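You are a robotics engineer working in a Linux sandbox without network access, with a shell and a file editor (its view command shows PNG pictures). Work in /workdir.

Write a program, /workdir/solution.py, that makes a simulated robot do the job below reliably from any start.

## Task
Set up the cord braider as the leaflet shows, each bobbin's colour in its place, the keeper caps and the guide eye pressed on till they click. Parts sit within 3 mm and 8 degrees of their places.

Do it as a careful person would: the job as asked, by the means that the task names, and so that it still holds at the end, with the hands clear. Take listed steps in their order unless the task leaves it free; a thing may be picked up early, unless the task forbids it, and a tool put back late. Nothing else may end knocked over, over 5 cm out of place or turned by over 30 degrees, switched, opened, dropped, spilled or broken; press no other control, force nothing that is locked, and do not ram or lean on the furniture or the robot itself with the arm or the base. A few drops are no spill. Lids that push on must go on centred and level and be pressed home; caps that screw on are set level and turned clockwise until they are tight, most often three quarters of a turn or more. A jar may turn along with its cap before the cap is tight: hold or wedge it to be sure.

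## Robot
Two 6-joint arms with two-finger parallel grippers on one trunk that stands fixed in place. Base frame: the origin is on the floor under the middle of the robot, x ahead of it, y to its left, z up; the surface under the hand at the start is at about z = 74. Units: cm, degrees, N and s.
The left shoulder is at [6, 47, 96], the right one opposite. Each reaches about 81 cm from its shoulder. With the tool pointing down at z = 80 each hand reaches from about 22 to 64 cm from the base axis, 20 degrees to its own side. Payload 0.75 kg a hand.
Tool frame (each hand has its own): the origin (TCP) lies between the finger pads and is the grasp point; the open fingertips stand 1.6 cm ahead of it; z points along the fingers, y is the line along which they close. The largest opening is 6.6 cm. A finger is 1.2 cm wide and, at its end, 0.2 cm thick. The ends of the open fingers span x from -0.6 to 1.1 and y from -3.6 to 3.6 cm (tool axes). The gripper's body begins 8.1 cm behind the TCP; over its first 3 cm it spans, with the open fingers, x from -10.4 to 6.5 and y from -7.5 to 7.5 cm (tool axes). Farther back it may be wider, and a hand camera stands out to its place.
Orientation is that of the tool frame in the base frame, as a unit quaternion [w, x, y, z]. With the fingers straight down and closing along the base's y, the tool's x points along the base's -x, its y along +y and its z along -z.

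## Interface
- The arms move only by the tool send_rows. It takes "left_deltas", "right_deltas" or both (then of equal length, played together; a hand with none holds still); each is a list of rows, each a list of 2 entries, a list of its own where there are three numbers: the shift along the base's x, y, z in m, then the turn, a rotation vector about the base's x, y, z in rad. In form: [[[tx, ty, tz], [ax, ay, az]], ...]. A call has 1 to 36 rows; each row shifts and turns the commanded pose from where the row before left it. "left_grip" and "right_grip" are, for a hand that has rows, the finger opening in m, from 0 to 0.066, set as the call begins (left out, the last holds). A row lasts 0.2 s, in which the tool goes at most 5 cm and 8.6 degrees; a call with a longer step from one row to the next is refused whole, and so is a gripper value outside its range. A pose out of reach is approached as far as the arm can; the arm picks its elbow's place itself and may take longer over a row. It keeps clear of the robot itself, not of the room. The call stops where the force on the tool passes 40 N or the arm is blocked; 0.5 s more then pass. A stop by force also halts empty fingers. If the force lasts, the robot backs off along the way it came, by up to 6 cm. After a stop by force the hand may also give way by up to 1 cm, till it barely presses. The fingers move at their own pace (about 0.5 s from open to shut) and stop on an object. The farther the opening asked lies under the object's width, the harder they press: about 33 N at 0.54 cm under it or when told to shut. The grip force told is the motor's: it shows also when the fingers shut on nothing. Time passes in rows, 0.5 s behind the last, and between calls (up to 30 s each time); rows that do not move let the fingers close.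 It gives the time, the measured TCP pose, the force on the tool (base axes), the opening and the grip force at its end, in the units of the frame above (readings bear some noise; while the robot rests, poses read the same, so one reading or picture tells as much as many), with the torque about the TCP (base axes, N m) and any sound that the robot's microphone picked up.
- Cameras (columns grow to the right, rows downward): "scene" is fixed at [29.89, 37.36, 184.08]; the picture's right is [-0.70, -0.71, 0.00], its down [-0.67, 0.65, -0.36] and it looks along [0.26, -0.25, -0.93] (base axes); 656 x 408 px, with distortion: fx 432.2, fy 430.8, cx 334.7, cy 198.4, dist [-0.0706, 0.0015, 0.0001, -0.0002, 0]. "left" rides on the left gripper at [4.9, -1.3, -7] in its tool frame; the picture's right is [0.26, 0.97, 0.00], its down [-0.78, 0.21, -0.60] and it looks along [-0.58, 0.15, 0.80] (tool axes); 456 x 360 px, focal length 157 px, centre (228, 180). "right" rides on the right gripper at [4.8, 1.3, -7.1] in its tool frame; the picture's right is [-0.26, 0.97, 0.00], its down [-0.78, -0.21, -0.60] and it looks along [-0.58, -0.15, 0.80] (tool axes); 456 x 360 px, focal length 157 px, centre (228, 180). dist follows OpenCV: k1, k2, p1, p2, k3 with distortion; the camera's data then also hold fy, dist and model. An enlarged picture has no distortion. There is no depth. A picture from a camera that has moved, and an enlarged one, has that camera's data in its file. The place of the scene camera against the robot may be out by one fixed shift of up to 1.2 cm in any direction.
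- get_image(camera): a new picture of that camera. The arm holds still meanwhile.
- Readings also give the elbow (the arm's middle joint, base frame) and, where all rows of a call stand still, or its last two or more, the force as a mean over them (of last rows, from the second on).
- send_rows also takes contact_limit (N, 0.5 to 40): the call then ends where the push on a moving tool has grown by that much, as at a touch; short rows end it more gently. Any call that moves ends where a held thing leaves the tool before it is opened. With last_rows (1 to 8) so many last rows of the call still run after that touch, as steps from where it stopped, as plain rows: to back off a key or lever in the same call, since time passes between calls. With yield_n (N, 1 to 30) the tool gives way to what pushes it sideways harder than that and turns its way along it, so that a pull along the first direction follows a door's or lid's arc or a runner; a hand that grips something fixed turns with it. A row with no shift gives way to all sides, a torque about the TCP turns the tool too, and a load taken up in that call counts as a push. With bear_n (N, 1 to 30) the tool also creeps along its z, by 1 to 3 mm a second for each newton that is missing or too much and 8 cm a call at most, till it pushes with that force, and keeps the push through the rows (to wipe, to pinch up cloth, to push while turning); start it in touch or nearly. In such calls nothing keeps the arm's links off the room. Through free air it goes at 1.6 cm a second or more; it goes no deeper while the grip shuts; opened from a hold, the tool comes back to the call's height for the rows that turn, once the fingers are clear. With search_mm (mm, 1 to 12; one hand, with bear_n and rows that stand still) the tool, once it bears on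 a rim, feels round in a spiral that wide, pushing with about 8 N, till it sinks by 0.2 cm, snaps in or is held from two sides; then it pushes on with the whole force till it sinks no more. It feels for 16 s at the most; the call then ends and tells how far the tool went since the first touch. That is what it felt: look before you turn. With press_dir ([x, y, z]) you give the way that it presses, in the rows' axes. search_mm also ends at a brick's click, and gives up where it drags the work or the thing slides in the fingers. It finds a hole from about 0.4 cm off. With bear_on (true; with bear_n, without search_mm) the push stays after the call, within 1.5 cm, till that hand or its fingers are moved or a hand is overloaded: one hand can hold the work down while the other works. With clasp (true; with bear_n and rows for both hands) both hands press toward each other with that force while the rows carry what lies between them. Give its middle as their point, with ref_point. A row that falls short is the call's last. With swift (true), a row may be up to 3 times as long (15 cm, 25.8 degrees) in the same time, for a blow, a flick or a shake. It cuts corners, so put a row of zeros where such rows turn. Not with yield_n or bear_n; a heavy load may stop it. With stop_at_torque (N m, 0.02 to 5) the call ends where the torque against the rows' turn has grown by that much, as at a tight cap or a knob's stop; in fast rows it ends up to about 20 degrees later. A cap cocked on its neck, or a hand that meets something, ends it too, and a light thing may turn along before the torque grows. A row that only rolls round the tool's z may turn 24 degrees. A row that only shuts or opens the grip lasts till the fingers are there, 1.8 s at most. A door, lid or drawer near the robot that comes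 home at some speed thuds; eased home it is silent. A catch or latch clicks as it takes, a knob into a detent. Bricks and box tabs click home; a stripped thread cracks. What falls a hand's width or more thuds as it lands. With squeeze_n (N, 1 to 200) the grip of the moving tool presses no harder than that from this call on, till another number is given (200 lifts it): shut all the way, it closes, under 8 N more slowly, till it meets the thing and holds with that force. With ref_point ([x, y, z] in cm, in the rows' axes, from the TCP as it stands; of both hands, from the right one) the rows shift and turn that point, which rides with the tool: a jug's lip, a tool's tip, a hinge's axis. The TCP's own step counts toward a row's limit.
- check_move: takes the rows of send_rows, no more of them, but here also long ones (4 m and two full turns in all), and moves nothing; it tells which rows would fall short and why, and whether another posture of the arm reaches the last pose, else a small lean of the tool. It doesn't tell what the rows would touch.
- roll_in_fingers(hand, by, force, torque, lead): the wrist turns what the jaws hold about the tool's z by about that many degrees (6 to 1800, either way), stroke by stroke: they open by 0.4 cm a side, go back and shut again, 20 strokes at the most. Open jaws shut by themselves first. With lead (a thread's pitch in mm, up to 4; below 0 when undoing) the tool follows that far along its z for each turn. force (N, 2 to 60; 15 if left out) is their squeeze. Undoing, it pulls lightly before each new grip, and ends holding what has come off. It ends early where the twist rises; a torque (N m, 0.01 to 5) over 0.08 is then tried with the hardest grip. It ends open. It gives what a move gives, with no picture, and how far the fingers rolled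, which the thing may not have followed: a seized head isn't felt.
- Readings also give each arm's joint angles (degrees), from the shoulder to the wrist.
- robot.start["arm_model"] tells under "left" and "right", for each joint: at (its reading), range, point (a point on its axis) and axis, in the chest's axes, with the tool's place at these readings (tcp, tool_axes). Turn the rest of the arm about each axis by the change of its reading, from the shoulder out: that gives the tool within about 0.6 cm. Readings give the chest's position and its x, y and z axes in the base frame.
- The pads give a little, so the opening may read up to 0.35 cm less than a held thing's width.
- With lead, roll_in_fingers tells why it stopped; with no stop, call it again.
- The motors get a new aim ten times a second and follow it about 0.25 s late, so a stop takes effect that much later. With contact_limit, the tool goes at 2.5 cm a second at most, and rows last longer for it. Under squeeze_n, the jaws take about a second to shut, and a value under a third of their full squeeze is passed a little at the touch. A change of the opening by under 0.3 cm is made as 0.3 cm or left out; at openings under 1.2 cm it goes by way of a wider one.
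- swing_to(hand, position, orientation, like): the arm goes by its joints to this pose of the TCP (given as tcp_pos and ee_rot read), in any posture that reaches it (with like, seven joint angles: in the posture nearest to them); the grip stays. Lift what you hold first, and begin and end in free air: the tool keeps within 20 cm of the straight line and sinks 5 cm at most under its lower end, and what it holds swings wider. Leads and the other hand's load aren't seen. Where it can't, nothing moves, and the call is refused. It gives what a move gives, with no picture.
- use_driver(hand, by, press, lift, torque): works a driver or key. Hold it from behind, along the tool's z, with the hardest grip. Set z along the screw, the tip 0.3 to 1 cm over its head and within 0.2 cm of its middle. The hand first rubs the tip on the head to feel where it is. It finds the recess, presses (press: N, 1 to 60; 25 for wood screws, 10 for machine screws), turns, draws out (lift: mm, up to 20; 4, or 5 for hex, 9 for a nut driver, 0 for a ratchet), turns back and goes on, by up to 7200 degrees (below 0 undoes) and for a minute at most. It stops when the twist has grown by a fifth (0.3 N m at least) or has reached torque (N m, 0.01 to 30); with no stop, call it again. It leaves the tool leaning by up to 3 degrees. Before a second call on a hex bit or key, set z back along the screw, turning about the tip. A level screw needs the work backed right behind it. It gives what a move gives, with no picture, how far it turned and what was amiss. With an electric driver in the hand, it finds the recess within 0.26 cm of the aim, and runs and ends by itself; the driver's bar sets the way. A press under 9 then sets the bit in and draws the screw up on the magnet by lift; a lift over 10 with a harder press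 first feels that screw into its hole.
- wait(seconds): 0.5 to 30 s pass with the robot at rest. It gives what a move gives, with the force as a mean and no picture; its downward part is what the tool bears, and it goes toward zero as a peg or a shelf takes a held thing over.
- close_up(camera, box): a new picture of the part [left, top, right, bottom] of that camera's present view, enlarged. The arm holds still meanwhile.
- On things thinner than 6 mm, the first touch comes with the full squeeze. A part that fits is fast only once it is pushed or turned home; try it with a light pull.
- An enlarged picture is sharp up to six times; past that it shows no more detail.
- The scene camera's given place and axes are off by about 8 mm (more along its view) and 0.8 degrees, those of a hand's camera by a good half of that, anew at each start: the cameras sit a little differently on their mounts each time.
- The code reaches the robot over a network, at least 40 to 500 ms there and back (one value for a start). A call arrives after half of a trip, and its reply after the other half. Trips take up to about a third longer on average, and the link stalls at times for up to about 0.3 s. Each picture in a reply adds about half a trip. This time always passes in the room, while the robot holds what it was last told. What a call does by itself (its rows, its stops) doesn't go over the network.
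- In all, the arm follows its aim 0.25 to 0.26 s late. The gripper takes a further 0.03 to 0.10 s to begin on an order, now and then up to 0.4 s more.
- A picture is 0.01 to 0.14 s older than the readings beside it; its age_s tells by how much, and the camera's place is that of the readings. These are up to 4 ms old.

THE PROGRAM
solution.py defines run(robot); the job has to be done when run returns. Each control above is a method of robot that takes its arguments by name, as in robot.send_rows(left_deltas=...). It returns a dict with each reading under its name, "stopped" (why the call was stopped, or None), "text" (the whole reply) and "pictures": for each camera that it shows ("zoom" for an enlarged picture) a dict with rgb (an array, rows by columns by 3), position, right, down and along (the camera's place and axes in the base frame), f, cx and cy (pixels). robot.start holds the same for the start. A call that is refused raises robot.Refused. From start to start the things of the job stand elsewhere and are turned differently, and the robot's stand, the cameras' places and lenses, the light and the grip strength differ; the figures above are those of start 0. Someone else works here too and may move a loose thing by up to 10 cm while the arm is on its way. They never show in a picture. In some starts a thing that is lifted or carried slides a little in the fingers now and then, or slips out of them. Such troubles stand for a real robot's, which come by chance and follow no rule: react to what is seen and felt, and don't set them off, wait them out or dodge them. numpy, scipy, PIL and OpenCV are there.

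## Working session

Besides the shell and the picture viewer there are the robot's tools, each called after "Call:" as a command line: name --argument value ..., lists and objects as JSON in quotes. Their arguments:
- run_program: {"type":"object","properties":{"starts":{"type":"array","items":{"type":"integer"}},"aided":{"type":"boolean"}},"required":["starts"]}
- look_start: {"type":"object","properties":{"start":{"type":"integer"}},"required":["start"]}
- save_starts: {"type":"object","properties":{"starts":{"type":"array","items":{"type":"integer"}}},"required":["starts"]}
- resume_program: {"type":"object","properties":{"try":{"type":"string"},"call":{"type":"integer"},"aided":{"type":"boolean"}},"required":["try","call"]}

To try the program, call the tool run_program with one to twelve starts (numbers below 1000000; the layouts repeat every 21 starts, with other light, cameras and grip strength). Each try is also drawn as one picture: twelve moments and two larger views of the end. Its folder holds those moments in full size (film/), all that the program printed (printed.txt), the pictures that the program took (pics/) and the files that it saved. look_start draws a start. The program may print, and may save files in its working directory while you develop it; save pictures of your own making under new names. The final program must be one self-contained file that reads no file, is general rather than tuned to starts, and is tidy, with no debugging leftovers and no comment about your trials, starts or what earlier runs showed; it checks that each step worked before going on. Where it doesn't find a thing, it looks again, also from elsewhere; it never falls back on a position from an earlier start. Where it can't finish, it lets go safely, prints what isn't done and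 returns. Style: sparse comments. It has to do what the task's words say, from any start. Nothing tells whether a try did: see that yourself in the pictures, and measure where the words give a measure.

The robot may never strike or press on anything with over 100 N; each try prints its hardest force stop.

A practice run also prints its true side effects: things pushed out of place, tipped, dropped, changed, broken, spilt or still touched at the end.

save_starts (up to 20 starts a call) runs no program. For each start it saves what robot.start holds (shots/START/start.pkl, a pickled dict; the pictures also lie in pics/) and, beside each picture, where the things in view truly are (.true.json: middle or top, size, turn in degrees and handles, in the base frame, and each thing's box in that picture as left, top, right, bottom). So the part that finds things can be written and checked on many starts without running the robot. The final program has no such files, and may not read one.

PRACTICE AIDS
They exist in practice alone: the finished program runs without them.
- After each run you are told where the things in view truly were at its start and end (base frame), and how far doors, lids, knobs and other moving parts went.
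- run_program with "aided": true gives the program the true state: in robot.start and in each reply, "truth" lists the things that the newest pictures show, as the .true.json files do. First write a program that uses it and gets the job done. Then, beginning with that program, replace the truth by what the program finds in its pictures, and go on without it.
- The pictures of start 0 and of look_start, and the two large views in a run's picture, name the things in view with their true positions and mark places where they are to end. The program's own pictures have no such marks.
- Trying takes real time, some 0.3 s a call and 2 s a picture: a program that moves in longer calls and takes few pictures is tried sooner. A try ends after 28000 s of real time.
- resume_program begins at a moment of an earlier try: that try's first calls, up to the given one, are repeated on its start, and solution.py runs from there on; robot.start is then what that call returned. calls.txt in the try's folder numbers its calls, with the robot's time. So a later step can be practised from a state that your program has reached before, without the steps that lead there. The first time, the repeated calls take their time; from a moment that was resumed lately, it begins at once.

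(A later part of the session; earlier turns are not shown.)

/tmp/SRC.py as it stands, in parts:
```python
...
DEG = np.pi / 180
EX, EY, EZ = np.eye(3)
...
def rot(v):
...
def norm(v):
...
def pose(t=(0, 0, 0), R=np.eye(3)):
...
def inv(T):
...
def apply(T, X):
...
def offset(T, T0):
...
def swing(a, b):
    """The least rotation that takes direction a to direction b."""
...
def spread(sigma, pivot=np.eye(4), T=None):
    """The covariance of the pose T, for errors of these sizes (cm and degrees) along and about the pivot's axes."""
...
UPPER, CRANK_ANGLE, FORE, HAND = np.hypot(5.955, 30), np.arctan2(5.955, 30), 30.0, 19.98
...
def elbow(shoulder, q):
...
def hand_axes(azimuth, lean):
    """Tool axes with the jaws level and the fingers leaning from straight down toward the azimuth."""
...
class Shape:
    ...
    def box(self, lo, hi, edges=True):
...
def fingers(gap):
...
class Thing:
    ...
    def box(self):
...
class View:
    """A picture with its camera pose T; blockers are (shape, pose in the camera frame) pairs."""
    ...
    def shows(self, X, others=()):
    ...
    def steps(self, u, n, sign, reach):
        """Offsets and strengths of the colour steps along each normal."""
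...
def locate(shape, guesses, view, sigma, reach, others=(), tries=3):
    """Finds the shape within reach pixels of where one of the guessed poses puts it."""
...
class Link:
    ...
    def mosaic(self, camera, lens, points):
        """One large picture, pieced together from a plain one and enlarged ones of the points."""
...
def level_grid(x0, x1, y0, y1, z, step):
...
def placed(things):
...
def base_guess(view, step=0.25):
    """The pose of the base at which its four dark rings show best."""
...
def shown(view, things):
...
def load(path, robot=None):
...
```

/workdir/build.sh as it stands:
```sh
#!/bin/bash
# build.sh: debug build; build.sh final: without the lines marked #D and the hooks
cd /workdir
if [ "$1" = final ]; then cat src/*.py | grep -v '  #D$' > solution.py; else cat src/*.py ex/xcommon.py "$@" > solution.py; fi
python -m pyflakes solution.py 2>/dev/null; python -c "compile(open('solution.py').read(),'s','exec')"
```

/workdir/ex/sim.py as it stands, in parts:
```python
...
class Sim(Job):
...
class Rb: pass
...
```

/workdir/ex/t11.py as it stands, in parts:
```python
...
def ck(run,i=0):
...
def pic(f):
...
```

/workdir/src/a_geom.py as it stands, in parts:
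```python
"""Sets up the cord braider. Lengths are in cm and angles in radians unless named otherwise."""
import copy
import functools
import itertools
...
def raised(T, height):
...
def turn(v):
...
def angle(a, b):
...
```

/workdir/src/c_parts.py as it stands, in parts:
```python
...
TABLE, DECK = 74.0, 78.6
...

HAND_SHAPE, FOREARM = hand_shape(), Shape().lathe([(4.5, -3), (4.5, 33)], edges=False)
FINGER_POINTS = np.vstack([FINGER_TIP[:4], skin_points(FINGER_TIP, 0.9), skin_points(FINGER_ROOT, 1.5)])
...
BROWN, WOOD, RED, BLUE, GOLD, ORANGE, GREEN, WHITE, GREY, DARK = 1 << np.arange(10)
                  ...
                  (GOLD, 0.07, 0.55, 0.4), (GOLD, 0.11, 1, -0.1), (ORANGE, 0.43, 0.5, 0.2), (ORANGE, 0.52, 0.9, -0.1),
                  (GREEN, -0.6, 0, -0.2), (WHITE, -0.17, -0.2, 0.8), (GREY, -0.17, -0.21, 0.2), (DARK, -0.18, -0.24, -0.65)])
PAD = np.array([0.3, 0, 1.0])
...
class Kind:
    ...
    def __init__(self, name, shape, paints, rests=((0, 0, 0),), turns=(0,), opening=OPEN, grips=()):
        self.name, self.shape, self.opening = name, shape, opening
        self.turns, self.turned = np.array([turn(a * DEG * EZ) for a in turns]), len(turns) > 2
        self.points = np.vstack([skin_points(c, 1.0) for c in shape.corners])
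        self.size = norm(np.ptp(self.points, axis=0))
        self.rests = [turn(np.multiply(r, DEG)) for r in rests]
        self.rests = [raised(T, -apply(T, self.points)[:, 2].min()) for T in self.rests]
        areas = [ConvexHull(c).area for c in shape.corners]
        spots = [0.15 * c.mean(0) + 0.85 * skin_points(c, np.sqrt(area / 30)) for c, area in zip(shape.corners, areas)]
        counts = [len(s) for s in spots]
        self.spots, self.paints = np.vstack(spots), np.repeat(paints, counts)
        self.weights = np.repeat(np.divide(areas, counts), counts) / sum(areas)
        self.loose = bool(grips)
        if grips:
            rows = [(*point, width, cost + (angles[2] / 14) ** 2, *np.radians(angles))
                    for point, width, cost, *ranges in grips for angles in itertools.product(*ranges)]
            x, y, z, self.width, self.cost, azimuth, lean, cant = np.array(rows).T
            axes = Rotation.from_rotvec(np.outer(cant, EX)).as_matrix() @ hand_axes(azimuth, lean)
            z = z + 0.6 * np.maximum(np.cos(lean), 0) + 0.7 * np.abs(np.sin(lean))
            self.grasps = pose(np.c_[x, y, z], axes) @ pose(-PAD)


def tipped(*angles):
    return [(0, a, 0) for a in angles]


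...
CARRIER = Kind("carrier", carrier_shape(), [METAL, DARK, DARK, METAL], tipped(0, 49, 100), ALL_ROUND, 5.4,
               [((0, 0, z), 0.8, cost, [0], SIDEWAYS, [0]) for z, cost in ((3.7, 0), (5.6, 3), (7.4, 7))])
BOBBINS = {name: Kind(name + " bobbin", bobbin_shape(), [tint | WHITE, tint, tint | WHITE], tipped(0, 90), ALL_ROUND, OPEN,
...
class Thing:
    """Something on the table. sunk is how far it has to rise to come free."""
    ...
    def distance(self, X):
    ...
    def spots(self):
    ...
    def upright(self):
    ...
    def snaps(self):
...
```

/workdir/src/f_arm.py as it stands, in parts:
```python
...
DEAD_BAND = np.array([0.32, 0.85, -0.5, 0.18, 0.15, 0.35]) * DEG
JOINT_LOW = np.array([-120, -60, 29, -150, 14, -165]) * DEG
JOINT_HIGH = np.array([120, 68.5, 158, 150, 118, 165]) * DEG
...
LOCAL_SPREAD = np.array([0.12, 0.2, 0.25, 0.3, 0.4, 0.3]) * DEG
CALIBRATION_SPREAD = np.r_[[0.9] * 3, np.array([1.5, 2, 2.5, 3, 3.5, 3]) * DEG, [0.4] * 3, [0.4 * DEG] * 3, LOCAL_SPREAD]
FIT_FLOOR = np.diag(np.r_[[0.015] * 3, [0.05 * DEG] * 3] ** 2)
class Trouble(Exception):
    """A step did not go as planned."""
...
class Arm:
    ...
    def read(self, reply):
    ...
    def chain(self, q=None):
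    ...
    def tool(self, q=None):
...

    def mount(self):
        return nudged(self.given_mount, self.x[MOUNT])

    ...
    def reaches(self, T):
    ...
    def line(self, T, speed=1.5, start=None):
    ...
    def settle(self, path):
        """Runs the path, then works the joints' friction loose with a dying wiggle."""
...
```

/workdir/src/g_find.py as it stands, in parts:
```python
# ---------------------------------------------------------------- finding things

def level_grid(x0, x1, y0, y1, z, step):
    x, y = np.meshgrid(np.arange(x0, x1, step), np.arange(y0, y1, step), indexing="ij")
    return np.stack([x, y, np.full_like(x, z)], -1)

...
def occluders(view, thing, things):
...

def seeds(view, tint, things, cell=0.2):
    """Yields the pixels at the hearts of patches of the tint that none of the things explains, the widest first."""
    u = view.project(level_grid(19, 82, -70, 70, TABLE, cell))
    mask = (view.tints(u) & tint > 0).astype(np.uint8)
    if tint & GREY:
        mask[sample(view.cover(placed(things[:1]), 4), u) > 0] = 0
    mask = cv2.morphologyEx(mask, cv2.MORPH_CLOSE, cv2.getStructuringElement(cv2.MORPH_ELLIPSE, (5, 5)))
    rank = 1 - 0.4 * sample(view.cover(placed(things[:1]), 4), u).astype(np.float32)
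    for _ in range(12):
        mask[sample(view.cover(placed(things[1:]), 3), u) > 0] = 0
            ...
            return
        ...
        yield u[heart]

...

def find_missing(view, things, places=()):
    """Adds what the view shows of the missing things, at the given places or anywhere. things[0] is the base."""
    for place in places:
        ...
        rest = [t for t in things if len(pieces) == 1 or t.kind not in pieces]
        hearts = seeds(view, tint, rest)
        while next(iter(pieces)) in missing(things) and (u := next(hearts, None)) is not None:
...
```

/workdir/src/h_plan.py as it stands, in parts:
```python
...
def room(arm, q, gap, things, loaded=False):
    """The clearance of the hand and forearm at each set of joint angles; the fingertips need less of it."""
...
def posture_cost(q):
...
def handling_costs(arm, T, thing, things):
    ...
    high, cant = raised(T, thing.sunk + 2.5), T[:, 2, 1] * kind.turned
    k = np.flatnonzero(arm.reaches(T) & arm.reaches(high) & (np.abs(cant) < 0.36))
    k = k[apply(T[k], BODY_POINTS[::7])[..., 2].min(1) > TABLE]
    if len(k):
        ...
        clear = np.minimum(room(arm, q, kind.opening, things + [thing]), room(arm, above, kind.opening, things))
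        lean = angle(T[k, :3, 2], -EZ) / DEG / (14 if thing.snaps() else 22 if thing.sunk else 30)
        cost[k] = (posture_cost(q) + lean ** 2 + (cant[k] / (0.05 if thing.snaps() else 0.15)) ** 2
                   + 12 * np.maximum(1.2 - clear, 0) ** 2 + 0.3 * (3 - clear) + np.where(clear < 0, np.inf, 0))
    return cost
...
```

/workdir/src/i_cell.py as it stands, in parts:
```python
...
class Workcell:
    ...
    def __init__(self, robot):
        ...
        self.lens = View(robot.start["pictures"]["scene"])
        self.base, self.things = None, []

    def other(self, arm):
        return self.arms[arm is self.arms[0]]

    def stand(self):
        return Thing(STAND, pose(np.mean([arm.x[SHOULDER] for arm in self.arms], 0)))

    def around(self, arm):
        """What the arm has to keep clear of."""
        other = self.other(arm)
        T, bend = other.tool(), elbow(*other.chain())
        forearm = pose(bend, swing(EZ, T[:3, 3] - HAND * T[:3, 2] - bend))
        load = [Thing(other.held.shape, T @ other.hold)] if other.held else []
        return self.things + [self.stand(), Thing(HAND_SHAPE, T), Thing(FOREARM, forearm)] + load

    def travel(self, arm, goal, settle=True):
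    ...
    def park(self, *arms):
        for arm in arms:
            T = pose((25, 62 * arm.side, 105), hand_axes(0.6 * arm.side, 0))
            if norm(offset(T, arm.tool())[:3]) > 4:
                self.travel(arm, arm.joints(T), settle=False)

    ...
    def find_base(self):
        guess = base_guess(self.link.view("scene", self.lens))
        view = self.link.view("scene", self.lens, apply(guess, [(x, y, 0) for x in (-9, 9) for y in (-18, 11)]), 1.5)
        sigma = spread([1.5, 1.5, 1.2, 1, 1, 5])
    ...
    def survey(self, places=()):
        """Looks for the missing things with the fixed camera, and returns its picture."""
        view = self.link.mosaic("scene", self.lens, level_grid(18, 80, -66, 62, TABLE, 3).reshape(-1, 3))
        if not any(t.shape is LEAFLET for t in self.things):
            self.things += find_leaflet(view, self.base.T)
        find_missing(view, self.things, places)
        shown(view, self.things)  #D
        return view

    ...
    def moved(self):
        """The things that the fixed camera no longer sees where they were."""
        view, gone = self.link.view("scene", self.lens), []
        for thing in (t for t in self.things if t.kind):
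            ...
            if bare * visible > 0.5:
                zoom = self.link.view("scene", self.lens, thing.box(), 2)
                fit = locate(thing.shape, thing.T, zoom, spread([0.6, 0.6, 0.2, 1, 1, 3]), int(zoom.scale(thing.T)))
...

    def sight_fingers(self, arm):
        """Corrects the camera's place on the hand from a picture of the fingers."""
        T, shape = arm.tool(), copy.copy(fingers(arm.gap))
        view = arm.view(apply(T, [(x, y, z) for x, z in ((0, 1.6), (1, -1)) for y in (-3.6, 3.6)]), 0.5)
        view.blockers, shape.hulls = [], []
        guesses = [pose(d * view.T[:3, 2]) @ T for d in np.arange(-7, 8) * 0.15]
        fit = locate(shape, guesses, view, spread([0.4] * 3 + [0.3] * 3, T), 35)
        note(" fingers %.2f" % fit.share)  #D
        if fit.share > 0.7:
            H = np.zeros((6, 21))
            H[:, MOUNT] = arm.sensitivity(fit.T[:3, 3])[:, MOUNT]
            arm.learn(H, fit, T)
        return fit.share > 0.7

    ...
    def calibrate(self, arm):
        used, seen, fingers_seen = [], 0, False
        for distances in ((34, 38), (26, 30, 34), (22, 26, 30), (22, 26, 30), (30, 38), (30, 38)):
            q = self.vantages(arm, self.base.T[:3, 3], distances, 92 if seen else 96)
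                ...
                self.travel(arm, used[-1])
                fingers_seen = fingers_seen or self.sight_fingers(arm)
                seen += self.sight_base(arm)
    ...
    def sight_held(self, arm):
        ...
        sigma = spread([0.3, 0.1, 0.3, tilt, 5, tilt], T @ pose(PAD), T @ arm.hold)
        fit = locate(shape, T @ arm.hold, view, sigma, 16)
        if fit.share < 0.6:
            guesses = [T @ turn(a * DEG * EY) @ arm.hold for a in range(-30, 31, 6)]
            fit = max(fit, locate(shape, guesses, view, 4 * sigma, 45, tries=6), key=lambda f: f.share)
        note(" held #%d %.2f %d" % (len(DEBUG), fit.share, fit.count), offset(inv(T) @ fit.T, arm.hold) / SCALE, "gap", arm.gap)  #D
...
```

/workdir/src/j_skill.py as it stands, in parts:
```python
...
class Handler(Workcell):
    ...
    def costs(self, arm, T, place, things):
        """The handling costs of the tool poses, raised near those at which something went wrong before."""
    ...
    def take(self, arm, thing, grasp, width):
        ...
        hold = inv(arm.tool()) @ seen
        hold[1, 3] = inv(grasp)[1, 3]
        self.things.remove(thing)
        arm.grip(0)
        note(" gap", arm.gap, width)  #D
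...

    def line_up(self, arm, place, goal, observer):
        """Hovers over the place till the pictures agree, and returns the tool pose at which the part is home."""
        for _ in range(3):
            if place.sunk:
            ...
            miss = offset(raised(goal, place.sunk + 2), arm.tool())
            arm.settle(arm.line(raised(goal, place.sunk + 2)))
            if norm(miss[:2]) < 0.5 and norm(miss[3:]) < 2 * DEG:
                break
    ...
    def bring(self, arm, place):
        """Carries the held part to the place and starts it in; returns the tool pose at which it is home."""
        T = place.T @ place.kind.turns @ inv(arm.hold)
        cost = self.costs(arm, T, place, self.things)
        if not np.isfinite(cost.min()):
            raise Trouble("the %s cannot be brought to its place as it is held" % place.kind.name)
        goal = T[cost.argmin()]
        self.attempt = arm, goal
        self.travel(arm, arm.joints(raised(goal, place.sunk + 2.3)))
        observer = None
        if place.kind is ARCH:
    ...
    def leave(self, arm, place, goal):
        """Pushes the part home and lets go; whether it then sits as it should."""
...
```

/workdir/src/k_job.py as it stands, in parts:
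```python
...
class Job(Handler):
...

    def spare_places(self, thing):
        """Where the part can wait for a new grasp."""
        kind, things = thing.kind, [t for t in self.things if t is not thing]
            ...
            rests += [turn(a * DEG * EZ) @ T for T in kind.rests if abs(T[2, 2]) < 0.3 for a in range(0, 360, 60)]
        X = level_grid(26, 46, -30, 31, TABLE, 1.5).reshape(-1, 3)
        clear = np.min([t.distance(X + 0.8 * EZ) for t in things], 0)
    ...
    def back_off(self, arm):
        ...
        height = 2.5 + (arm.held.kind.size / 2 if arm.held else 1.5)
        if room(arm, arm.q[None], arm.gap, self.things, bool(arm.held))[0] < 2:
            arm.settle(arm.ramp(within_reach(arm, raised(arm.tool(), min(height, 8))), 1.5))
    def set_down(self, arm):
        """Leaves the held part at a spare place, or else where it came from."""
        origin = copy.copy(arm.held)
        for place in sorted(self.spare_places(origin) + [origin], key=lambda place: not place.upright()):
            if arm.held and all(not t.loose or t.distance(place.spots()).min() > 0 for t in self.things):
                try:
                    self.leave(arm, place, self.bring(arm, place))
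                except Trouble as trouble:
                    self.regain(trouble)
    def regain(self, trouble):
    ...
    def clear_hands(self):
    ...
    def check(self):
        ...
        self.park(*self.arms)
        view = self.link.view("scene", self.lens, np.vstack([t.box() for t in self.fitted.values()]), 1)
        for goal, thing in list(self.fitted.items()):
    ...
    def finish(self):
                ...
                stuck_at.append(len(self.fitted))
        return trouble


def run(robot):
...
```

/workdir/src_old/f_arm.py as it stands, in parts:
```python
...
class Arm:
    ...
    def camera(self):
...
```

```bash
cd /workdir && cat ex/dev.py ex/dev2.py ex/t9.py ex/d1.py ex/undef.py; python - <<'E'
import pickle,numpy as np
for s in range(20):
    d=pickle.load(open(f'shots/{s}/start.pkl','rb'))
    print(s,np.round(d['pictures']['scene']['position']),round(d['pictures']['scene']['f']),end=' | ')
print(d['arm_model']['left']['range'])
E
```

```text
import glob, pickle, json, sys, time
_src = ''.join(open(f).read() for f in sorted(glob.glob('/workdir/src/*.py')) + ['/workdir/ex/xcommon.py'])
open('/tmp/SRC.py', 'w').write(_src)
exec(compile(_src, '/tmp/SRC.py', 'exec'))
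exec(open('/workdir/ex/dev2.py').read())
def draw(view, items, scale=1.5):
    im = cv2.resize(np.clip(view.rgb[..., ::-1], 0, 255).astype(np.uint8), None, fx=scale, fy=scale, interpolation=cv2.INTER_CUBIC)
    cols = [(0, 255, 0), (0, 0, 255), (255, 255, 0), (255, 0, 255), (0, 255, 255)]
    for k, (shape, T) in enumerate(items):
        for u in view.outline(shape, T)[1]:
            p = np.round((u + 0.5) * scale - 0.5).astype(int)
            im[p[1]:p[1] + 1 + (scale > 1.6), p[0]:p[0] + 1 + (scale > 1.6)] = cols[k % 5]
    return im
def grid(ims, cols, name):
    h = max(i.shape[0] for i in ims); w = max(i.shape[1] for i in ims)
    M = np.zeros(((len(ims) + cols - 1) // cols * h, cols * w, 3), np.uint8)
    for k, i in enumerate(ims): M[k // cols * h:k // cols * h + i.shape[0], k % cols * w:k % cols * w + i.shape[1]] = i
    cv2.imwrite('/workdir/pics/' + name, M)
def surveys(pat='*'):
    for d in sorted(glob.glob('/workdir/runs/%s/survey.png' % pat)):
        d = d[:-11]
        if d[-11:-8] in ('009', '011', '012', '013', '014'): continue
        B, T, f, truth = pickle.load(open(d + '/frame.pkl', 'rb')); rgb = cv2.imread(d + '/survey.png')[..., ::-1]
        yield d.split('/')[-1], View(dict(rgb=rgb, f=f, cx=rgb.shape[1] / 2, cy=rgb.shape[0] / 2), T), B, truth
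def rawview(run, i):
    jpg, f, c, T, Ts = pickle.load(open('/workdir/runs/%s/raw.pkl' % run, 'rb'))[i]
    return View(dict(rgb=cv2.imdecode(jpg, 1)[..., ::-1], f=f[0], cx=c[0] + .5, cy=c[1] + .5), T), Ts
def lookview(run, n):
    f, T, B = pickle.load(open('/workdir/runs/%s/rawlook%d.pkl' % (run, n), 'rb')); rgb = cv2.imread('/workdir/runs/%s/rawlook%d.jpg' % (run, n))[..., ::-1]
    return View(dict(rgb=rgb, f=f[0], cx=rgb.shape[1] / 2, cy=rgb.shape[0] / 2), T), B
KINDS = {'bobbin carrier': CARRIER, 'keeper cap': CAP, 'ceramic guide eye': EYE, 'guide arch': ARCH, 'hand crank': CRANK, 'carrier holder': CARRIER_HOLDER} | {c + ' cord bobbin': k for c, k in BOBBINS.items()}
def from_truth(truth):
    out = []
    for t in truth:
        if t['name'] not in KINDS: continue
        k = KINDS[t['name']]; T = pose(t['centre'], rot(t['yaw'] * DEG * EZ) @ rot(t['tilt'] * DEG * EY)) @ pose(-k.shape.bounds().mean(0))
        out.append(part(k, T, {ARCH: 3.4, CRANK: 1.6}.get(k, 0)))
        if k in (ARCH, CRANK): out.append(part(ARCH_HOLDER if k is ARCH else CRANK_HOLDER, T))
    return out
# routes of the last three steps only
exec(open('/workdir/ex/sim.py').read().split("for s in map")[0])
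def setup(s):
    r=Rb(); r.start=pickle.load(open(f'/workdir/shots/{s}/start.pkl','rb')); job=Sim(r)
    B=pose((*bases[s][:2],DECK)); job.base=Thing(BASE,B); truth={}
    for f in glob.glob(f'/workdir/shots/{s}/pics/*.true.json'):
        for t in json.load(open(f))['things']: truth[t['name'],*t['centre']]=t
    job.things=[job.base,Thing(LEAFLET,pose((B[0,3]+21,B[1,3]-4.5,TABLE),rot(EY*25*DEG)))]+from_truth(truth.values())
    job.steps=leaflet_steps(B); return job
if __name__=='__main__':
  for s in map(int,sys.argv[1:]):
    job=setup(s); out=[]
    for i,goals in enumerate(job.steps):
        parts=job.parts_for(goals)
        if i in (3,5) and parts:
            c,t,moves=job.route(parts[0],goals[0]); k=t.kind
            out.append('%s at %s yaw %.0f cost %.1f '%(k.name,t.T[:2,3].round(),heading(t.T[:3,0])/DEG,c)+' '.join('%s[x%.0f lean%.0f cant%.0f]'%(a.name[0],apply(k.grasps[g],PAD)[0],angle(k.grasps[g][:3,2],-EZ)/DEG,np.arcsin(k.grasps[g][2,1])/DEG) for a,_,g,p in moves))
        job.things=[t for t in job.things if t not in parts]+goals
        for g in goals: job.fitted[g]=g
    print(s,job.base.T[:2,3].round(),' | '.join(out),flush=True)
exec(open('/workdir/ex/dev.py').read())
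import sys,time
ims=[]; crops=[]
for name,v,B,truth in surveys(sys.argv[1]):
    t0=time.time(); things=[Thing(BASE,B)]; things+=find_leaflet(v,B); LOGS.clear()
    find_missing(v,things)
    P=np.array([t['centre'] for t in truth]); mid=np.array([t.box().mean(0) for t in things[2:] if t.loose]); d=mid[:,None]-P; j=norm(d).argmin(1); e=d[np.arange(len(j)),j]; e-=np.median(e,0)
    print(name,'%.0fs'%(time.time()-t0),'fits',len(LOGS),'missing',[k.name for k in missing(things)],'maxerr %.2f'%norm(e).max(),[(t.kind.name,round(np.degrees(np.arccos(t.T[2,2])))) for t in things[2:] if t.T[2,2]<.98],flush=True)
    if len(sys.argv)>2:
        for l in LOGS:
            if l[2]>.5 and l[5]>.3 and l[6] and (l[2]<.8 or l[7]>.1) and not (l[0]=='keeper cap' and l[1][2,2]<.5): print('  ',l[0],l[1][:3,3].round(1),round(l[1][2,2],1),np.round(l[2:],2))
    for t in things[2:]:
        if t.T[2,2]<.9: crops.append(cv2.resize(draw(v.crop(t.box(),12),[(t.shape,t.T)],2),None,fx=1,fy=1))
    v.rgb=draw(v,[(t.shape if t.shape is not LEAFLET else Shape().box((0,-21,0),(.1,21,29.7)),t.T) for t in things[1:]],1)[...,::-1].astype(np.float32)
    X=level_grid(18,85,-68,66,TABLE,0.1)[::-1,::-1]; ims.append(cv2.resize(sample(v.rgb,v.project(X))[...,::-1].astype(np.uint8),None,fx=.5,fy=.5,interpolation=cv2.INTER_AREA))
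grid(ims[:8],2,'m.png')
if crops: grid(crops,4,'c.png')
import ast,builtins,sys
src=open('/workdir/solution.py').read(); tree=ast.parse(src)
defined=set(dir(builtins)); used={}
for n in ast.walk(tree):
    if isinstance(n,(ast.FunctionDef,ast.ClassDef)): defined.add(n.name)
    elif isinstance(n,ast.Name):
        if isinstance(n.ctx,ast.Load): used[n.id]=n.lineno
        else: defined.add(n.id)
    elif isinstance(n,ast.arg): defined.add(n.arg)
    elif isinstance(n,ast.alias): defined.add((n.asname or n.name).split('.')[0])
    elif isinstance(n,ast.ExceptHandler) and n.name: defined.add(n.name)
attrs={n.attr for n in ast.walk(tree) if isinstance(n,ast.Attribute)}
print('undefined',{k:v for k,v in used.items() if k not in defined and k!='__name__'})
print('unused',sorted(d for d in defined-set(dir(builtins)) if d not in used and d not in attrs and not d.startswith('_')))
print('long',[i+1 for i,l in enumerate(src.split('\n')) if len(l)>125 and '#D' not in l][:30])
0 [ 30.  37. 184.] 432 | 1 [ -6. -22. 215.] 528 | 2 [ 23. -89. 146.] 428 | 3 [ 16.   5. 182.] 497 | 4 [ 15.   6. 185.] 473 | 5 [ -6. -58. 199.] 528 | 6 [ 20.  -9. 188.] 528 | 7 [ 26. -59. 163.] 440 | 8 [ 12. -44. 188.] 476 | 9 [ -3.   7. 220.] 528 | 10 [ 18.  16. 184.] 362 | 11 [ 19.   6. 196.] 474 | 12 [ 25. -17. 178.] 433 | 13 [ 25.  -8. 186.] 457 | 14 [ -4. -15. 225.] 528 | 15 [ -4. -66. 198.] 505 | 16 [ 24.   6. 183.] 403 | 17 [ 17.  -7. 197.] 528 | 18 [  7. -33. 219.] 528 | 19 [ 18. -18. 188.] 439 | [[-175.0, 175.0], [-104.0, 70.0], [0.0, 0.0], [2.0, 178.0], [-175.0, 175.0], [-105.0, 126.0], [-175.0, 175.0]]
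```

```bash
cd /workdir && cp -r src ex/src_ctx5 && python - <<'E'
import re
def sub(f,a,b,n=1):
    s=open('src/'+f).read(); assert s.count(a)>=1,(f,a); assert n==0 or s.count(a)==n,(f,a,s.count(a)); open('src/'+f,'w').write(s.replace(a,b))
sub('c_parts.py','HAND_SHAPE, FOREARM =','HAND_SHAPE, LIMB =')
sub('c_parts.py','''(GREEN, -0.6, 0, -0.2), (WHITE, -0.17, -0.2, 0.8), (GREY, -0.17, -0.21, 0.2), (DARK, -0.18, -0.24, -0.65)])''',
'''(ORANGE, 0.3, 0.25, 0.4), (GREEN, -0.6, 0, -0.2), (WHITE, -0.17, -0.2, 0.8), (GREY, -0.17, -0.21, 0.2),
                  (DARK, -0.18, -0.24, -0.65)])''')
sub('f_arm.py','''    def mount(self):''','''    def limbs(self, q=None):
        """The upper arm, the forearm, the hand and what it holds."""
        T = self.tool(q)
        joints = [self.chain()[0], elbow(*self.chain(q)), T[:3, 3] - HAND * T[:3, 2]]
        limbs = [Thing(LIMB, pose(a, swing(EZ, b - a))) for a, b in zip(joints, joints[1:])] + [Thing(HAND_SHAPE, T)]
        return limbs + ([Thing(self.held.shape, T @ self.hold)] if self.held else [])

    def mount(self):''')
sub('i_cell.py','''        other = self.other(arm)
        T, bend = other.tool(), elbow(*other.chain())
        forearm = pose(bend, swing(EZ, T[:3, 3] - HAND * T[:3, 2] - bend))
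        load = [Thing(other.held.shape, T @ other.hold)] if other.held else []
        return self.things + [self.stand(), Thing(HAND_SHAPE, T), Thing(FOREARM, forearm)] + load
''','''        return self.things + [self.stand()] + self.other(arm).limbs()

    def overhead(self):
        """The fixed camera, with the arms before it."""
        lens = copy.copy(self.lens)
        lens.blockers = [(t.shape, inv(lens.T) @ t.T) for arm in self.arms for t in arm.limbs()]
        return lens
''')
E
cat > ex/t15.py <<'E'
exec(open('/workdir/ex/t9.py').read().split("if __name__")[0])
import os
cams=[]
for d in sorted(glob.glob('/workdir/shots/*'),key=lambda s:int(s.split('/')[-1]))+sorted(glob.glob('/workdir/runs/016*')+glob.glob('/workdir/runs/020*')):
    f=sorted(glob.glob(d+'/pics/*scene.json'))[0]; j=json.load(open(f)); j['rgb']=cv2.imread(f[:-5]+'.png')[...,::-1]; cams.append((d.split('/')[-1][-7:],View(j)))
r=Rb(); r.start=pickle.load(open('/workdir/shots/0/start.pkl','rb')); job=Sim(r)
cells=level_grid(24,72,-50,50,TABLE,2).reshape(-1,3); w=np.exp(-.5*(norm((cells-[50,8,74])*[1,.7,0])/18)**2); w/=w.sum()
for name,v in cams:
    out=[]
    for arm in job.arms:
        o=[]
        for a,reach,z in ((38,24,105),(75,24,105),(110,24,105),(-70,22,100),(-80,30,97)):
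            a*=DEG*arm.side; T=pose(np.r_[arm.shoulder[:2]+reach*np.array([np.cos(a),np.sin(a)]),z],hand_axes(a,0)); q=arm.joints(T)
            o.append('%2.0f%s'%(100*w@(v.shows(cells)&~v.shows(cells,placed(arm.limbs(q)))),' ' if arm.reaches(T) else '!'))
        out.append(''.join(o))
    print('%8s'%name,v.T[:3,3].round(),' L ',out[0],' R ',out[1])
E
python ex/t15.py
```

```text
       0 [ 30.  37. 184.]  L   0  0  0  0  0   R   0  0  0  0  0 
       1 [ -6. -22. 215.]  L   0  0  0  1  1   R   0  0  0  2  1 
       2 [ 23. -89. 146.]  L   0  0  0  0  0   R  41  0  0  0  0 
       3 [ 16.   5. 182.]  L   0  0  0  0  0   R   0  0  0  0  0 
       4 [ 15.   6. 185.]  L   0  0  0  0  0   R   0  0  0  0  0 
       5 [ -6. -58. 199.]  L   0  0  0  0  1   R   0  0  0  5  3 
       6 [ 20.  -9. 188.]  L   0  0  0  0  0   R   0  0  0  0  0 
       7 [ 26. -59. 163.]  L   0  0  0  0  0   R   0  0  0  0  0 
       8 [ 12. -44. 188.]  L   0  0  0  0  0   R   0  0  0  0  0 
       9 [ -3.   7. 220.]  L   0  0  0  2  0   R   0  0  0  1  0 
      10 [ 18.  16. 184.]  L   0  0  0  0  0   R   0  0  0  0  0 
      11 [ 19.   6. 196.]  L   0  0  0  0  0   R   0  0  0  0  0 
      12 [ 25. -17. 178.]  L   0  0  0  0  0   R   0  0  0  0  0 
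      13 [ 25.  -8. 186.]  L   0  0  0  0  0   R   0  0  0  0  0 
      14 [ -4. -15. 225.]  L   0  0  0  1  0   R   0  0  0  1  0 
      15 [ -4. -66. 198.]  L   0  0  0  0  0   R   1  0  0  4  2 
      16 [ 24.   6. 183.]  L   0  0  0  0  0   R   0  0  0  0  0 
      17 [ 17.  -7. 197.]  L   0  0  0  0  0   R   0  0  0  0  0 
      18 [  7. -33. 219.]  L   0  0  0  0  0   R   0  0  0  0  0 
      19 [ 18. -18. 188.]  L   0  0  0  0  0   R   0  0  0  0  0 
 start21 [ 25.  12. 187.]  L   0  0  0  0  0   R   0  0  0  0  0 
 start25 [ 10. -21. 182.]  L   0  0  0  0  0   R   0  0  0  0  0 
 start30 [-12. -15. 215.]  L   0  0  0  2  2   R   0  0  0  2  2 
 start31 [ 22.   7. 187.]  L   0  0  0  0  0   R   0  0  0  0  0 
 start33 [ 21. -41. 164.]  L   0  0  0  0  0   R   0  0  0  0  0 
 start35 [  2. -34. 224.]  L   0  0  0  1  0   R   0  0  0  1  0 
 start39 [  5. -30. 219.]  L   0  0  0  0  0   R   0  0  0  0  0 
 start49 [ 24. -16. 186.]  L   0  0  0  0  0   R   0  0  0  0  0 
 start53 [ 19.  25. 195.]  L   0  0  0  0  0   R   0  0  0  0  0 
 start69 [ -3. -12. 218.]  L   0  0  0  1  0   R   0  0  0  1  0 
 start42 [ 22.  35. 183.]  L   0  0  0  0  0   R   0  0  0  0  0 
 start46 [  5. -75. 144.]  L   0  0  0  0  0   R  92 30  3 13  4 
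 start52 [  7. -42. 218.]  L   0  0  0  0  0   R   0  0  0  0  0 
 start54 [ 12.  -8. 215.]  L   0  0  0  0  0   R   0  0  0  0  0 
 start60 [  2. -85. 196.]  L   0  0  0  0  0   R   4  0  0  4  1 
 start70 [ 14.  -2. 187.]  L   0  0  0  0  0   R   0  0  0  0  0 
```

```bash
cd /workdir && python mont.py pics/m.png 2 0.8 runs/020_start46/pics/000_scene.png shots/2/pics/000_scene.png shots/0/pics/000_scene.png shots/14/pics/000_scene.png; ls pics/m.png
```

```text
pics/m.png
```

View /workdir/pics/m.png

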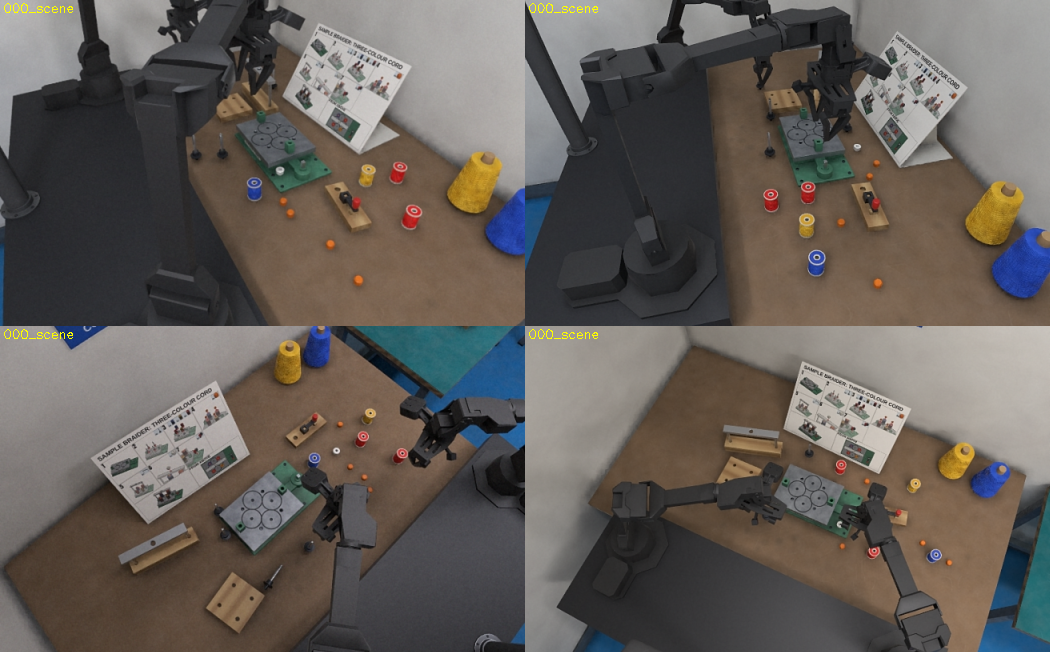

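```bash
cd /workdir && cat > ex/sub.py <<'E'
def sub(f,a,b,n=1):
    s=open('/workdir/src/'+f).read(); assert s.count(a)>=1,(f,a); assert n==0 or s.count(a)==n,(f,a,s.count(a)); open('/workdir/src/'+f,'w').write(s.replace(a,b))
E
python - <<'E'
exec(open('ex/sub.py').read())
sub('i_cell.py','''        self.base, self.things = None, []

    def other''','''        self.base, self.things = None, []
        self.parking = {arm: self.parking_pose(arm) for arm in self.arms}

    def parking_pose(self, arm):
        """A pose to the side; farther back if the arm would otherwise hide the table from the fixed camera."""
        cells = level_grid(24, 72, -40, 40, TABLE, 2).reshape(-1, 3)
        poses = [pose(arm.shoulder + 24 * rot(a * EZ)[:, 0] + 9 * EZ, hand_axes(a, 0))
                 for a in arm.side * np.radians([38, 110])]
        side, back = (self.lens.shows(cells, placed(arm.limbs(arm.joints(T)))).mean() for T in poses)
        return poses[int(back > side + 0.04)]

    def other''')
sub('i_cell.py','''            T = pose((25, 62 * arm.side, 105), hand_axes(0.6 * arm.side, 0))
            if norm(offset(T, arm.tool())[:3]) > 4:
                self.travel(arm, arm.joints(T), settle=False)''','''            if norm(offset(self.parking[arm], arm.tool())[:3]) > 4:
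                self.travel(arm, arm.joints(self.parking[arm]), settle=False)''')
sub('i_cell.py','''        guess = base_guess(self.link.view("scene", self.lens))
        view = self.link.view("scene", self.lens, apply(guess, [(x, y, 0) for x in (-9, 9) for y in (-18, 11)]), 1.5)''',
'''        guess = base_guess(self.overview())
        view = self.overview(apply(guess, [(x, y, 0) for x in (-9, 9) for y in (-18, 11)]), 1.5)''')
sub('i_cell.py','''        return lens

    def travel''','''        return lens

    def overview(self, points=None, margin=0.0):
        return self.link.view("scene", self.overhead(), points, margin)

    def travel''')
sub('i_cell.py','self.link.mosaic("scene", self.lens,','self.link.mosaic("scene", self.overhead(),')
sub('i_cell.py','view, gone = self.link.view("scene", self.lens), []','view, gone = self.overview(), []')
sub('i_cell.py','zoom = self.link.view("scene", self.lens, thing.box(), 2)','zoom = self.overview(thing.box(), 2)')
sub('k_job.py','self.link.view("scene", self.lens, np.vstack','self.overview(np.vstack')
E
grep -n '"scene"' src/*.py
cat > ex/t13.py <<'E'
exec(open('/workdir/ex/t11.py').read().split("if __name__")[0])
for run in ('017_start15','020_start42','020_start60','020_start52','020_start54','020_start70'):
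    job=ck(run); zs=[pic(f) for f in sorted(glob.glob('/workdir/runs/%s/pics/*_zoom.png'%run))[:24]]; zs=[d for d in zs if d['rgb'].shape[1]==456]
    for arm,d in zip(job.arms,(zs[0],zs[4])):
        out=[]
        for n,st,tries in ((7,.15,3),(12,.2,10),(8,.3,10),(8,.3,16)):
            t0=time.time(); v=View(d,arm.given_mount); sh=copy.copy(fingers(6.6)); sh.hulls=[]; T=np.eye(4)
            fit=locate(sh,[pose(x*v.T[:3,2]) for x in np.arange(-n,n+1)*st],v,spread([.7]*3+[.3]*3),45,tries=tries)
            out.append('%.2f%s%.1fs'%(fit.share,v.T[:3,:3].T@fit.T[:3,3],time.time()-t0))
        print(run[-2:],*out)
E
python ex/t13.py
```

```text
src/i_cell.py:12:        self.lens = View(robot.start["pictures"]["scene"])
src/i_cell.py:41:        return self.link.view("scene", self.overhead(), points, margin)
src/i_cell.py:82:        view = self.link.mosaic("scene", self.overhead(), level_grid(18, 80, -66, 62, TABLE, 3).reshape(-1, 3))
15 1.00[0.2  0.15 0.11]0.5s 1.00[0.2  0.15 0.11]0.8s 1.00[0.2  0.15 0.11]0.6s 1.00[0.2  0.15 0.11]0.6s
15 0.99[0.09 0.43 0.17]0.5s 0.99[0.09 0.43 0.17]0.9s 0.99[0.09 0.43 0.17]0.6s 0.99[0.09 0.43 0.17]0.6s
42 0.91[-0.12  0.18  0.8 ]0.5s 1.00[0.14 0.02 1.55]0.8s 1.00[0.14 0.02 1.55]0.6s 1.00[0.14 0.02 1.55]0.6s
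42 1.00[-0.06 -0.31 -0.56]0.5s 1.00[-0.06 -0.31 -0.56]0.8s 1.00[-0.06 -0.31 -0.56]0.6s 1.00[-0.06 -0.31 -0.56]0.6s
60 0.91[-0.38 -0.53  0.78]0.5s 1.00[-0.13 -0.74  1.59]0.9s 1.00[-0.13 -0.74  1.59]0.6s 1.00[-0.13 -0.74  1.59]0.6s
60 0.97[-0.39 -0.19 -0.58]0.5s 0.97[-0.39 -0.19 -0.58]0.8s 0.97[-0.39 -0.19 -0.58]0.5s 0.97[-0.39 -0.19 -0.58]0.6s
52 1.00[ 0.22 -0.27  0.31]0.5s 1.00[ 0.22 -0.27  0.31]0.8s 1.00[ 0.22 -0.27  0.31]0.6s 1.00[ 0.22 -0.27  0.31]0.6s
52 0.98[-0.06  0.24 -0.3 ]0.5s 0.99[-0.06  0.24 -0.3 ]0.8s 0.99[-0.06  0.24 -0.3 ]0.6s 0.99[-0.06  0.24 -0.3 ]0.6s
54 1.00[-0.27 -0.48  1.07]0.5s 1.00[-0.27 -0.48  1.07]0.8s 1.00[-0.27 -0.48  1.07]0.6s 1.00[-0.27 -0.48  1.07]0.6s
54 0.99[0.05 0.32 0.28]0.5s 0.99[0.05 0.32 0.28]0.8s 0.99[0.05 0.32 0.28]0.6s 0.99[0.05 0.32 0.28]0.6s
70 0.96[ 0.22 -0.69  0.53]0.5s 0.96[ 0.22 -0.69  0.53]0.8s 0.96[ 0.22 -0.69  0.53]0.6s 0.96[ 0.22 -0.69  0.53]0.6s
70 0.97[-0.35  0.38  0.63]0.5s 0.97[-0.35  0.38  0.63]0.8s 0.97[-0.35  0.38  0.63]0.6s 0.97[-0.35  0.38  0.63]0.6s
```

```bash
cd /workdir && python - <<'E'
exec(open('ex/sub.py').read())
# B
sub('f_arm.py','[0.4] * 3, [0.4 * DEG] * 3, LOCAL_SPREAD]','[0.7] * 3, [0.4 * DEG] * 3, LOCAL_SPREAD]')
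sub('f_arm.py','JOINT_LOW = np.array([-120, -60, 29,','JOINT_LOW = np.array([-120, -60, 25,')
sub('i_cell.py','def sight_fingers(self, arm):','def sight_fingers(self, arm, least):')
sub('i_cell.py','for y in (-3.6, 3.6)]), 0.5)','for y in (-3.6, 3.6)]), 1.2)')
sub('i_cell.py','for d in np.arange(-7, 8) * 0.15]','for d in np.arange(-9, 10) * 0.3]')
sub('i_cell.py','spread([0.4] * 3 + [0.3] * 3, T), 35)','spread([0.7] * 3 + [0.3] * 3, T), 45, tries=12)')
sub('i_cell.py','''        if fit.share > 0.7:
            H = np.zeros''','''        if fit.share > least:
            H = np.zeros''')
sub('i_cell.py','return fit.share > 0.7','return fit.share > least')
sub('i_cell.py','''        for distances in ((34, 38), (26, 30, 34), (22, 26, 30), (22, 26, 30), (30, 38), (30, 38)):''',
'''        for distances in ((34, 38), (26, 30, 34), (22, 26, 30), (22, 26, 30), (30, 38), (30, 38)):''')
sub('i_cell.py','fingers_seen or self.sight_fingers(arm)','fingers_seen or self.sight_fingers(arm, 0.985 - 0.04 * len(used))')
sub('c_parts.py','((3.7, 0), (5.6, 3), (7.4, 7))','((4.0, 0), (5.6, 3), (7.4, 7))')
# D
sub('g_find.py','''def seeds(view, tint, things, cell=0.2):''','''def seeds(view, tint, things, region, cell=0.2):''')
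sub('g_find.py','level_grid(19, 82, -70, 70, TABLE, cell)','level_grid(*region, TABLE, cell)')
sub('g_find.py','''def find_missing(view, things, places=()):
    """Adds what the view shows of the missing things, at the given places or anywhere. things[0] is the base."""''',
'''def find_missing(view, things, places=(), region=TABLE_TOP):
    """Adds what the view shows of the missing things, at the given places or in the region. things[0] is the base."""''')
sub('g_find.py','seeds(view, tint, rest)','seeds(view, tint, rest, region)')
sub('g_find.py','''# ---------------------------------------------------------------- finding things
''','''# ---------------------------------------------------------------- finding things

TABLE_TOP = (19, 82, -70, 70)

''')
sub('i_cell.py','''        find_missing(view, self.things, places)
        shown(view, self.things)  #D
        self.park(arm)''','''        region = np.c_[points.min(0) - 10, points.max(0) + 10][:2]
        find_missing(view, self.things, places, np.clip(region, *np.reshape(TABLE_TOP, (2, 2)).T[..., None]).ravel())
        shown(view, self.things)  #D
        self.park(arm)''')
# E
sub('i_cell.py','''        fit = locate(shape, T @ arm.hold, view, sigma, 16)''','''        others = occluders(view, Thing(shape, T @ arm.hold), self.things)
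        fit = locate(shape, T @ arm.hold, view, sigma, 16, others)''')
sub('i_cell.py','4 * sigma, 45, tries=6)','4 * sigma, 45, others, 6)')
# G, H
sub('h_plan.py','''    k = np.flatnonzero(arm.reaches(T) & arm.reaches(high) & (np.abs(cant) < 0.36))
''','''    lean = angle(T[:, :3, 2], -EZ) / DEG
    k = np.flatnonzero(arm.reaches(T) & arm.reaches(high) & (np.abs(cant) < 0.36) & (lean < (69 if thing.sunk else 180)))
''')
sub('h_plan.py','''        lean = angle(T[k, :3, 2], -EZ) / DEG / (14 if thing.snaps() else 22 if thing.sunk else 30)
        cost[k] = (posture_cost(q) + lean ** 2 + (cant[k] / (0.05 if thing.snaps() else 0.15)) ** 2
                   + 12 * np.maximum(1.2 - clear, 0) ** 2 + 0.3 * (3 - clear) + np.where(clear < 0, np.inf, 0))''',
'''        fair_lean, fair_cant = (14, 0.05) if thing.snaps() else (22 if thing.sunk else 30, 0.15)
        cost[k] = (np.maximum(posture_cost(q), posture_cost(above)) + (lean[k] / fair_lean) ** 2 + (cant[k] / fair_cant) ** 2
                   + 12 * np.maximum(1.2 - clear, 0) ** 2 + 0.3 * (3 - clear) + np.where(clear < -0.5, np.inf, 0))''')
# F
sub('j_skill.py','''        hold[1, 3] = inv(grasp)[1, 3]
        self.things.remove(thing)''','''        hold[1, 3] = inv(grasp)[1, 3]
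        thing.T = seen
        self.things.remove(thing)''')
sub('j_skill.py','''    def line_up(self, arm, place, goal, observer):
        """Hovers over the place till the pictures agree, and returns the tool pose at which the part is home."""
        for _ in range(3):''','''    def carry(self, arm, place):
        """Takes the held part to above the place, and returns the tool pose at which it would be home."""
        T = place.T @ place.kind.turns @ inv(arm.hold)
        cost = self.costs(arm, T, place, self.things)
        if not np.isfinite(cost.min()):
            raise Trouble("the %s cannot be brought to its place as it is held" % place.kind.name)
        goal = T[cost.argmin()]
        self.attempt = arm, goal
        self.travel(arm, arm.joints(raised(goal, place.sunk + 2.3)))
        return goal

    def line_up(self, arm, place, goal, observer):
        """Hovers over the place till the pictures agree, and returns the tool pose at which the part is home."""
        for _ in range(4):''')
sub('j_skill.py','''            arm.settle(arm.line(raised(goal, place.sunk + 2)))
            if norm(miss[:2])''','''            if norm(miss[3:]) > 9 * DEG:
                goal = self.carry(arm, place)
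            else:
                arm.settle(arm.line(raised(goal, place.sunk + 2)))
            if norm(miss[:2])''')
sub('j_skill.py','''        T = place.T @ place.kind.turns @ inv(arm.hold)
        cost = self.costs(arm, T, place, self.things)
        if not np.isfinite(cost.min()):
            raise Trouble("the %s cannot be brought to its place as it is held" % place.kind.name)
        goal = T[cost.argmin()]
        self.attempt = arm, goal
        self.travel(arm, arm.joints(raised(goal, place.sunk + 2.3)))
        observer = None''','''        goal, observer = self.carry(arm, place), None''')
# I
sub('k_job.py','''    def spare_places(self, thing):
        """Where the part can wait for a new grasp."""''','''    def spare_places(self, thing, more_rests=()):
        """Where the part can wait for a new grasp."""''')
sub('k_job.py','''        X = level_grid(26, 46''','''        rests += more_rests
        X = level_grid(26, 46''')
sub('k_job.py','if room(arm, arm.q[None], arm.gap, self.things, bool(arm.held))[0] < 2:','if room(arm, arm.q[None], arm.gap, self.around(arm), bool(arm.held))[0] < 2:')
sub('k_job.py','''        """Leaves the held part at a spare place, or else where it came from."""
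        origin = copy.copy(arm.held)
        for place in sorted(self.spare_places(origin) + [origin], key=lambda place: not place.upright()):
            if arm.held and all(not t.loose or t.distance(place.spots()).min() > 0 for t in self.things):
                try:
                    self.leave(arm, place, self.bring(arm, place))
''','''        """Leaves the held part at a spare place, where it came from, or else on the table the way it hangs."""
        thing, origin = arm.held, copy.copy(arm.held)
        places = sorted(self.spare_places(origin) + [origin], key=lambda place: not place.upright())
        for place in places + self.spare_places(origin, [thing.kind.resting(arm.tool() @ arm.hold)]):
            if arm.held and all(place.sunk and not t.loose or t.distance(place.spots()).min() > 0 for t in self.things):
                try:
                    if self.leave(arm, place, self.bring(arm, place)) and place in self.steps[0]:
                        self.fitted[place] = thing
''')
sub('c_parts.py','''        self.rests = [turn(np.multiply(r, DEG)) for r in rests]
        self.rests = [raised(T, -apply(T, self.points)[:, 2].min()) for T in self.rests]
''','''        self.rests = [self.resting(turn(np.multiply(r, DEG))) for r in rests]
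''')
sub('c_parts.py','''pose(np.c_[x, y, z], axes) @ pose(-PAD)
''','''pose(np.c_[x, y, z], axes) @ pose(-PAD)

    def resting(self, T):
        """The pose, turned like T, in which the thing just touches the level z = 0."""
        return pose(-(self.points @ T[2, :3]).min() * EZ, T)
''')
sub('k_job.py','''        return trouble

''','''        with contextlib.suppress(Trouble):
            self.regain(trouble)
            self.clear_hands()
        return trouble

''')
sub('a_geom.py','import copy\n','import contextlib\nimport copy\n')
E
sed -n '/def spare_places/,/return places/p' src/k_job.py; (python ex/sim.py 0 9 3 > /tmp/s1.txt 2>&1 &) ; python ex/sim.py 10 12 18; sleep 20; cat /tmp/s1.txt
```

```text
    def spare_places(self, thing, more_rests=()):
        """Where the part can wait for a new grasp."""
        kind, things = thing.kind, [t for t in self.things if t is not thing]
        places = [goal for goal in self.steps[0] if kind is CARRIER and goal not in self.fitted]
        if kind is CRANK and len(self.open_steps()) == 1:
            places += [part(CRANK, g.T @ turn(k * np.pi / 2 * EZ), g.sunk) for g in self.steps[-1] for k in (1, 2, 3)]
        rests = kind.rests[:1] if kind.turned and kind is not CARRIER else []
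        if kind.turned and not thing.upright():
            rests += [turn(a * DEG * EZ) @ T for T in kind.rests if abs(T[2, 2]) < 0.3 for a in range(0, 360, 60)]
        rests += more_rests
        X = level_grid(26, 46, -30, 31, TABLE, 1.5).reshape(-1, 3)
        clear = np.min([t.distance(X + 0.8 * EZ) for t in things], 0)
        far = np.max([norm((X - arm.shoulder)[:, :2]) for arm in self.arms], 0)
        cost = np.maximum(far, 57) - 3 * np.minimum(clear, 8) + np.where(clear < 3.5, np.inf, 0)
        for _ in range(3 if len(rests) < 2 else 2):
            if np.isfinite(cost.min()):
                spot = X[cost.argmin()]
                places += [part(kind, pose(spot - apply(T, kind.spots).mean(0) * [1, 1, 0]) @ T) for T in rests]
                cost[norm(X - spot) < 7] = np.inf
        return places
10 [49.2 -7.4]  112s OK |14 L:carr [7: at 45,-12 lean 56 elbow 47 clear 2.9] |8 L:carr |6 L:carr |5 R:carr |7 R:bobb |6 R:bobb |5 R:bobb |5 R:bobb |9 R:cap |6 R:cap |6 R:cap |6 R:cap |17 L:arch |20 R:eye>tbl R:eye |12 R:cran
12 [49.1 21.8]  127s OK |7 L:carr |5 L:carr |5 L:carr |5 L:carr |7 L:bobb |10 L:bobb |5 L:bobb |5 L:bobb |12 R:cap>tbl L:cap |12 R:cap>tbl L:cap |9 L:cap |6 L:cap |5 L:arch |11 R:eye>tbl L:eye |14 R:cran
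18 [49.1 -5.8]  99s OK |8 L:carr |6 R:carr |6 L:carr |5 R:carr |8 R:bobb |5 R:bobb |5 R:bobb |5 R:bobb |12 R:cap |6 R:cap |6 R:cap |6 R:cap |23 L:arch |8 R:eye |11 R:cran
0 [54.5 16. ]  101s OK |23 L:carr [8: at 40,26 lean 37 elbow 146 clear 0.8] [10: at 59,12 lean 64 elbow 58 clear 1.5] |5 L:carr |5 L:carr |5 L:carr |12 R:bobb>tbl L:bobb |10 R:bobb>tbl L:bobb |11 R:bobb>tbl L:bobb |10 R:bobb>tbl L:bobb |12 R:cap>tbl L:cap |14 R:cap>tbl L:cap |12 R:cap>tbl L:cap |12 L:cap |11 L:arch |12 R:eye>tbl L:eye |18 R:cran
9 [48.5 13.7]  139s OK |23 L:carr [9: at 43,51 lean 41 elbow 58 clear 0.8] [9: at 44,18 lean 60 elbow 106 clear 1.1] |5 L:carr |5 L:carr |5 L:carr |11 R:bobb>tbl L:bobb |9 L:bobb |5 L:bobb |5 L:bobb |12 R:cap>tbl L:cap |12 R:cap>tbl L:cap |12 R:cap |12 L:cap |5 L:arch |13 R:eye>tbl L:eye |11 R:cran
3 [49.7  1.7]  95s no hand can bring the keeper cap to its place |16 L:carr [10: at 69,25 lean 24 elbow 40 clear 0.7] |9 L:carr |10 L:carr |5 L:carr |9 R:bobb |8 R:bobb |7 L:bobb |5 R:bobb |14 R:cap [7: at 45,6 lean 36 elbow 63 clear 1.5] |9 R:cap |6 R:cap 
  TROUBLE no hand can bring the keeper cap to its place
 
  TROUBLE no hand can bring the keeper cap to its place
 
  TROUBLE no hand can bring the keeper cap to its place
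 [('guide arch', array([58., 32.])), ('arch holder', array([58., 32.])), ('crank', array([ 55., -33.])), ('crank holder', array([ 55., -33.])), ('keeper cap', array([62.,  2.])), ('guide eye', array([32., -2.])), ('carrier holder', array([41., 28.]))]
```

```bash
cd /workdir && ./build.sh && python ex/undef.py
```

```text
undefined {}
unused ['persistent_id', 'persistent_load', 'stock']
long [418, 432, 1587, 1654, 1816, 1819, 1820, 1825, 1829, 1831, 1835, 1836, 1839]
```

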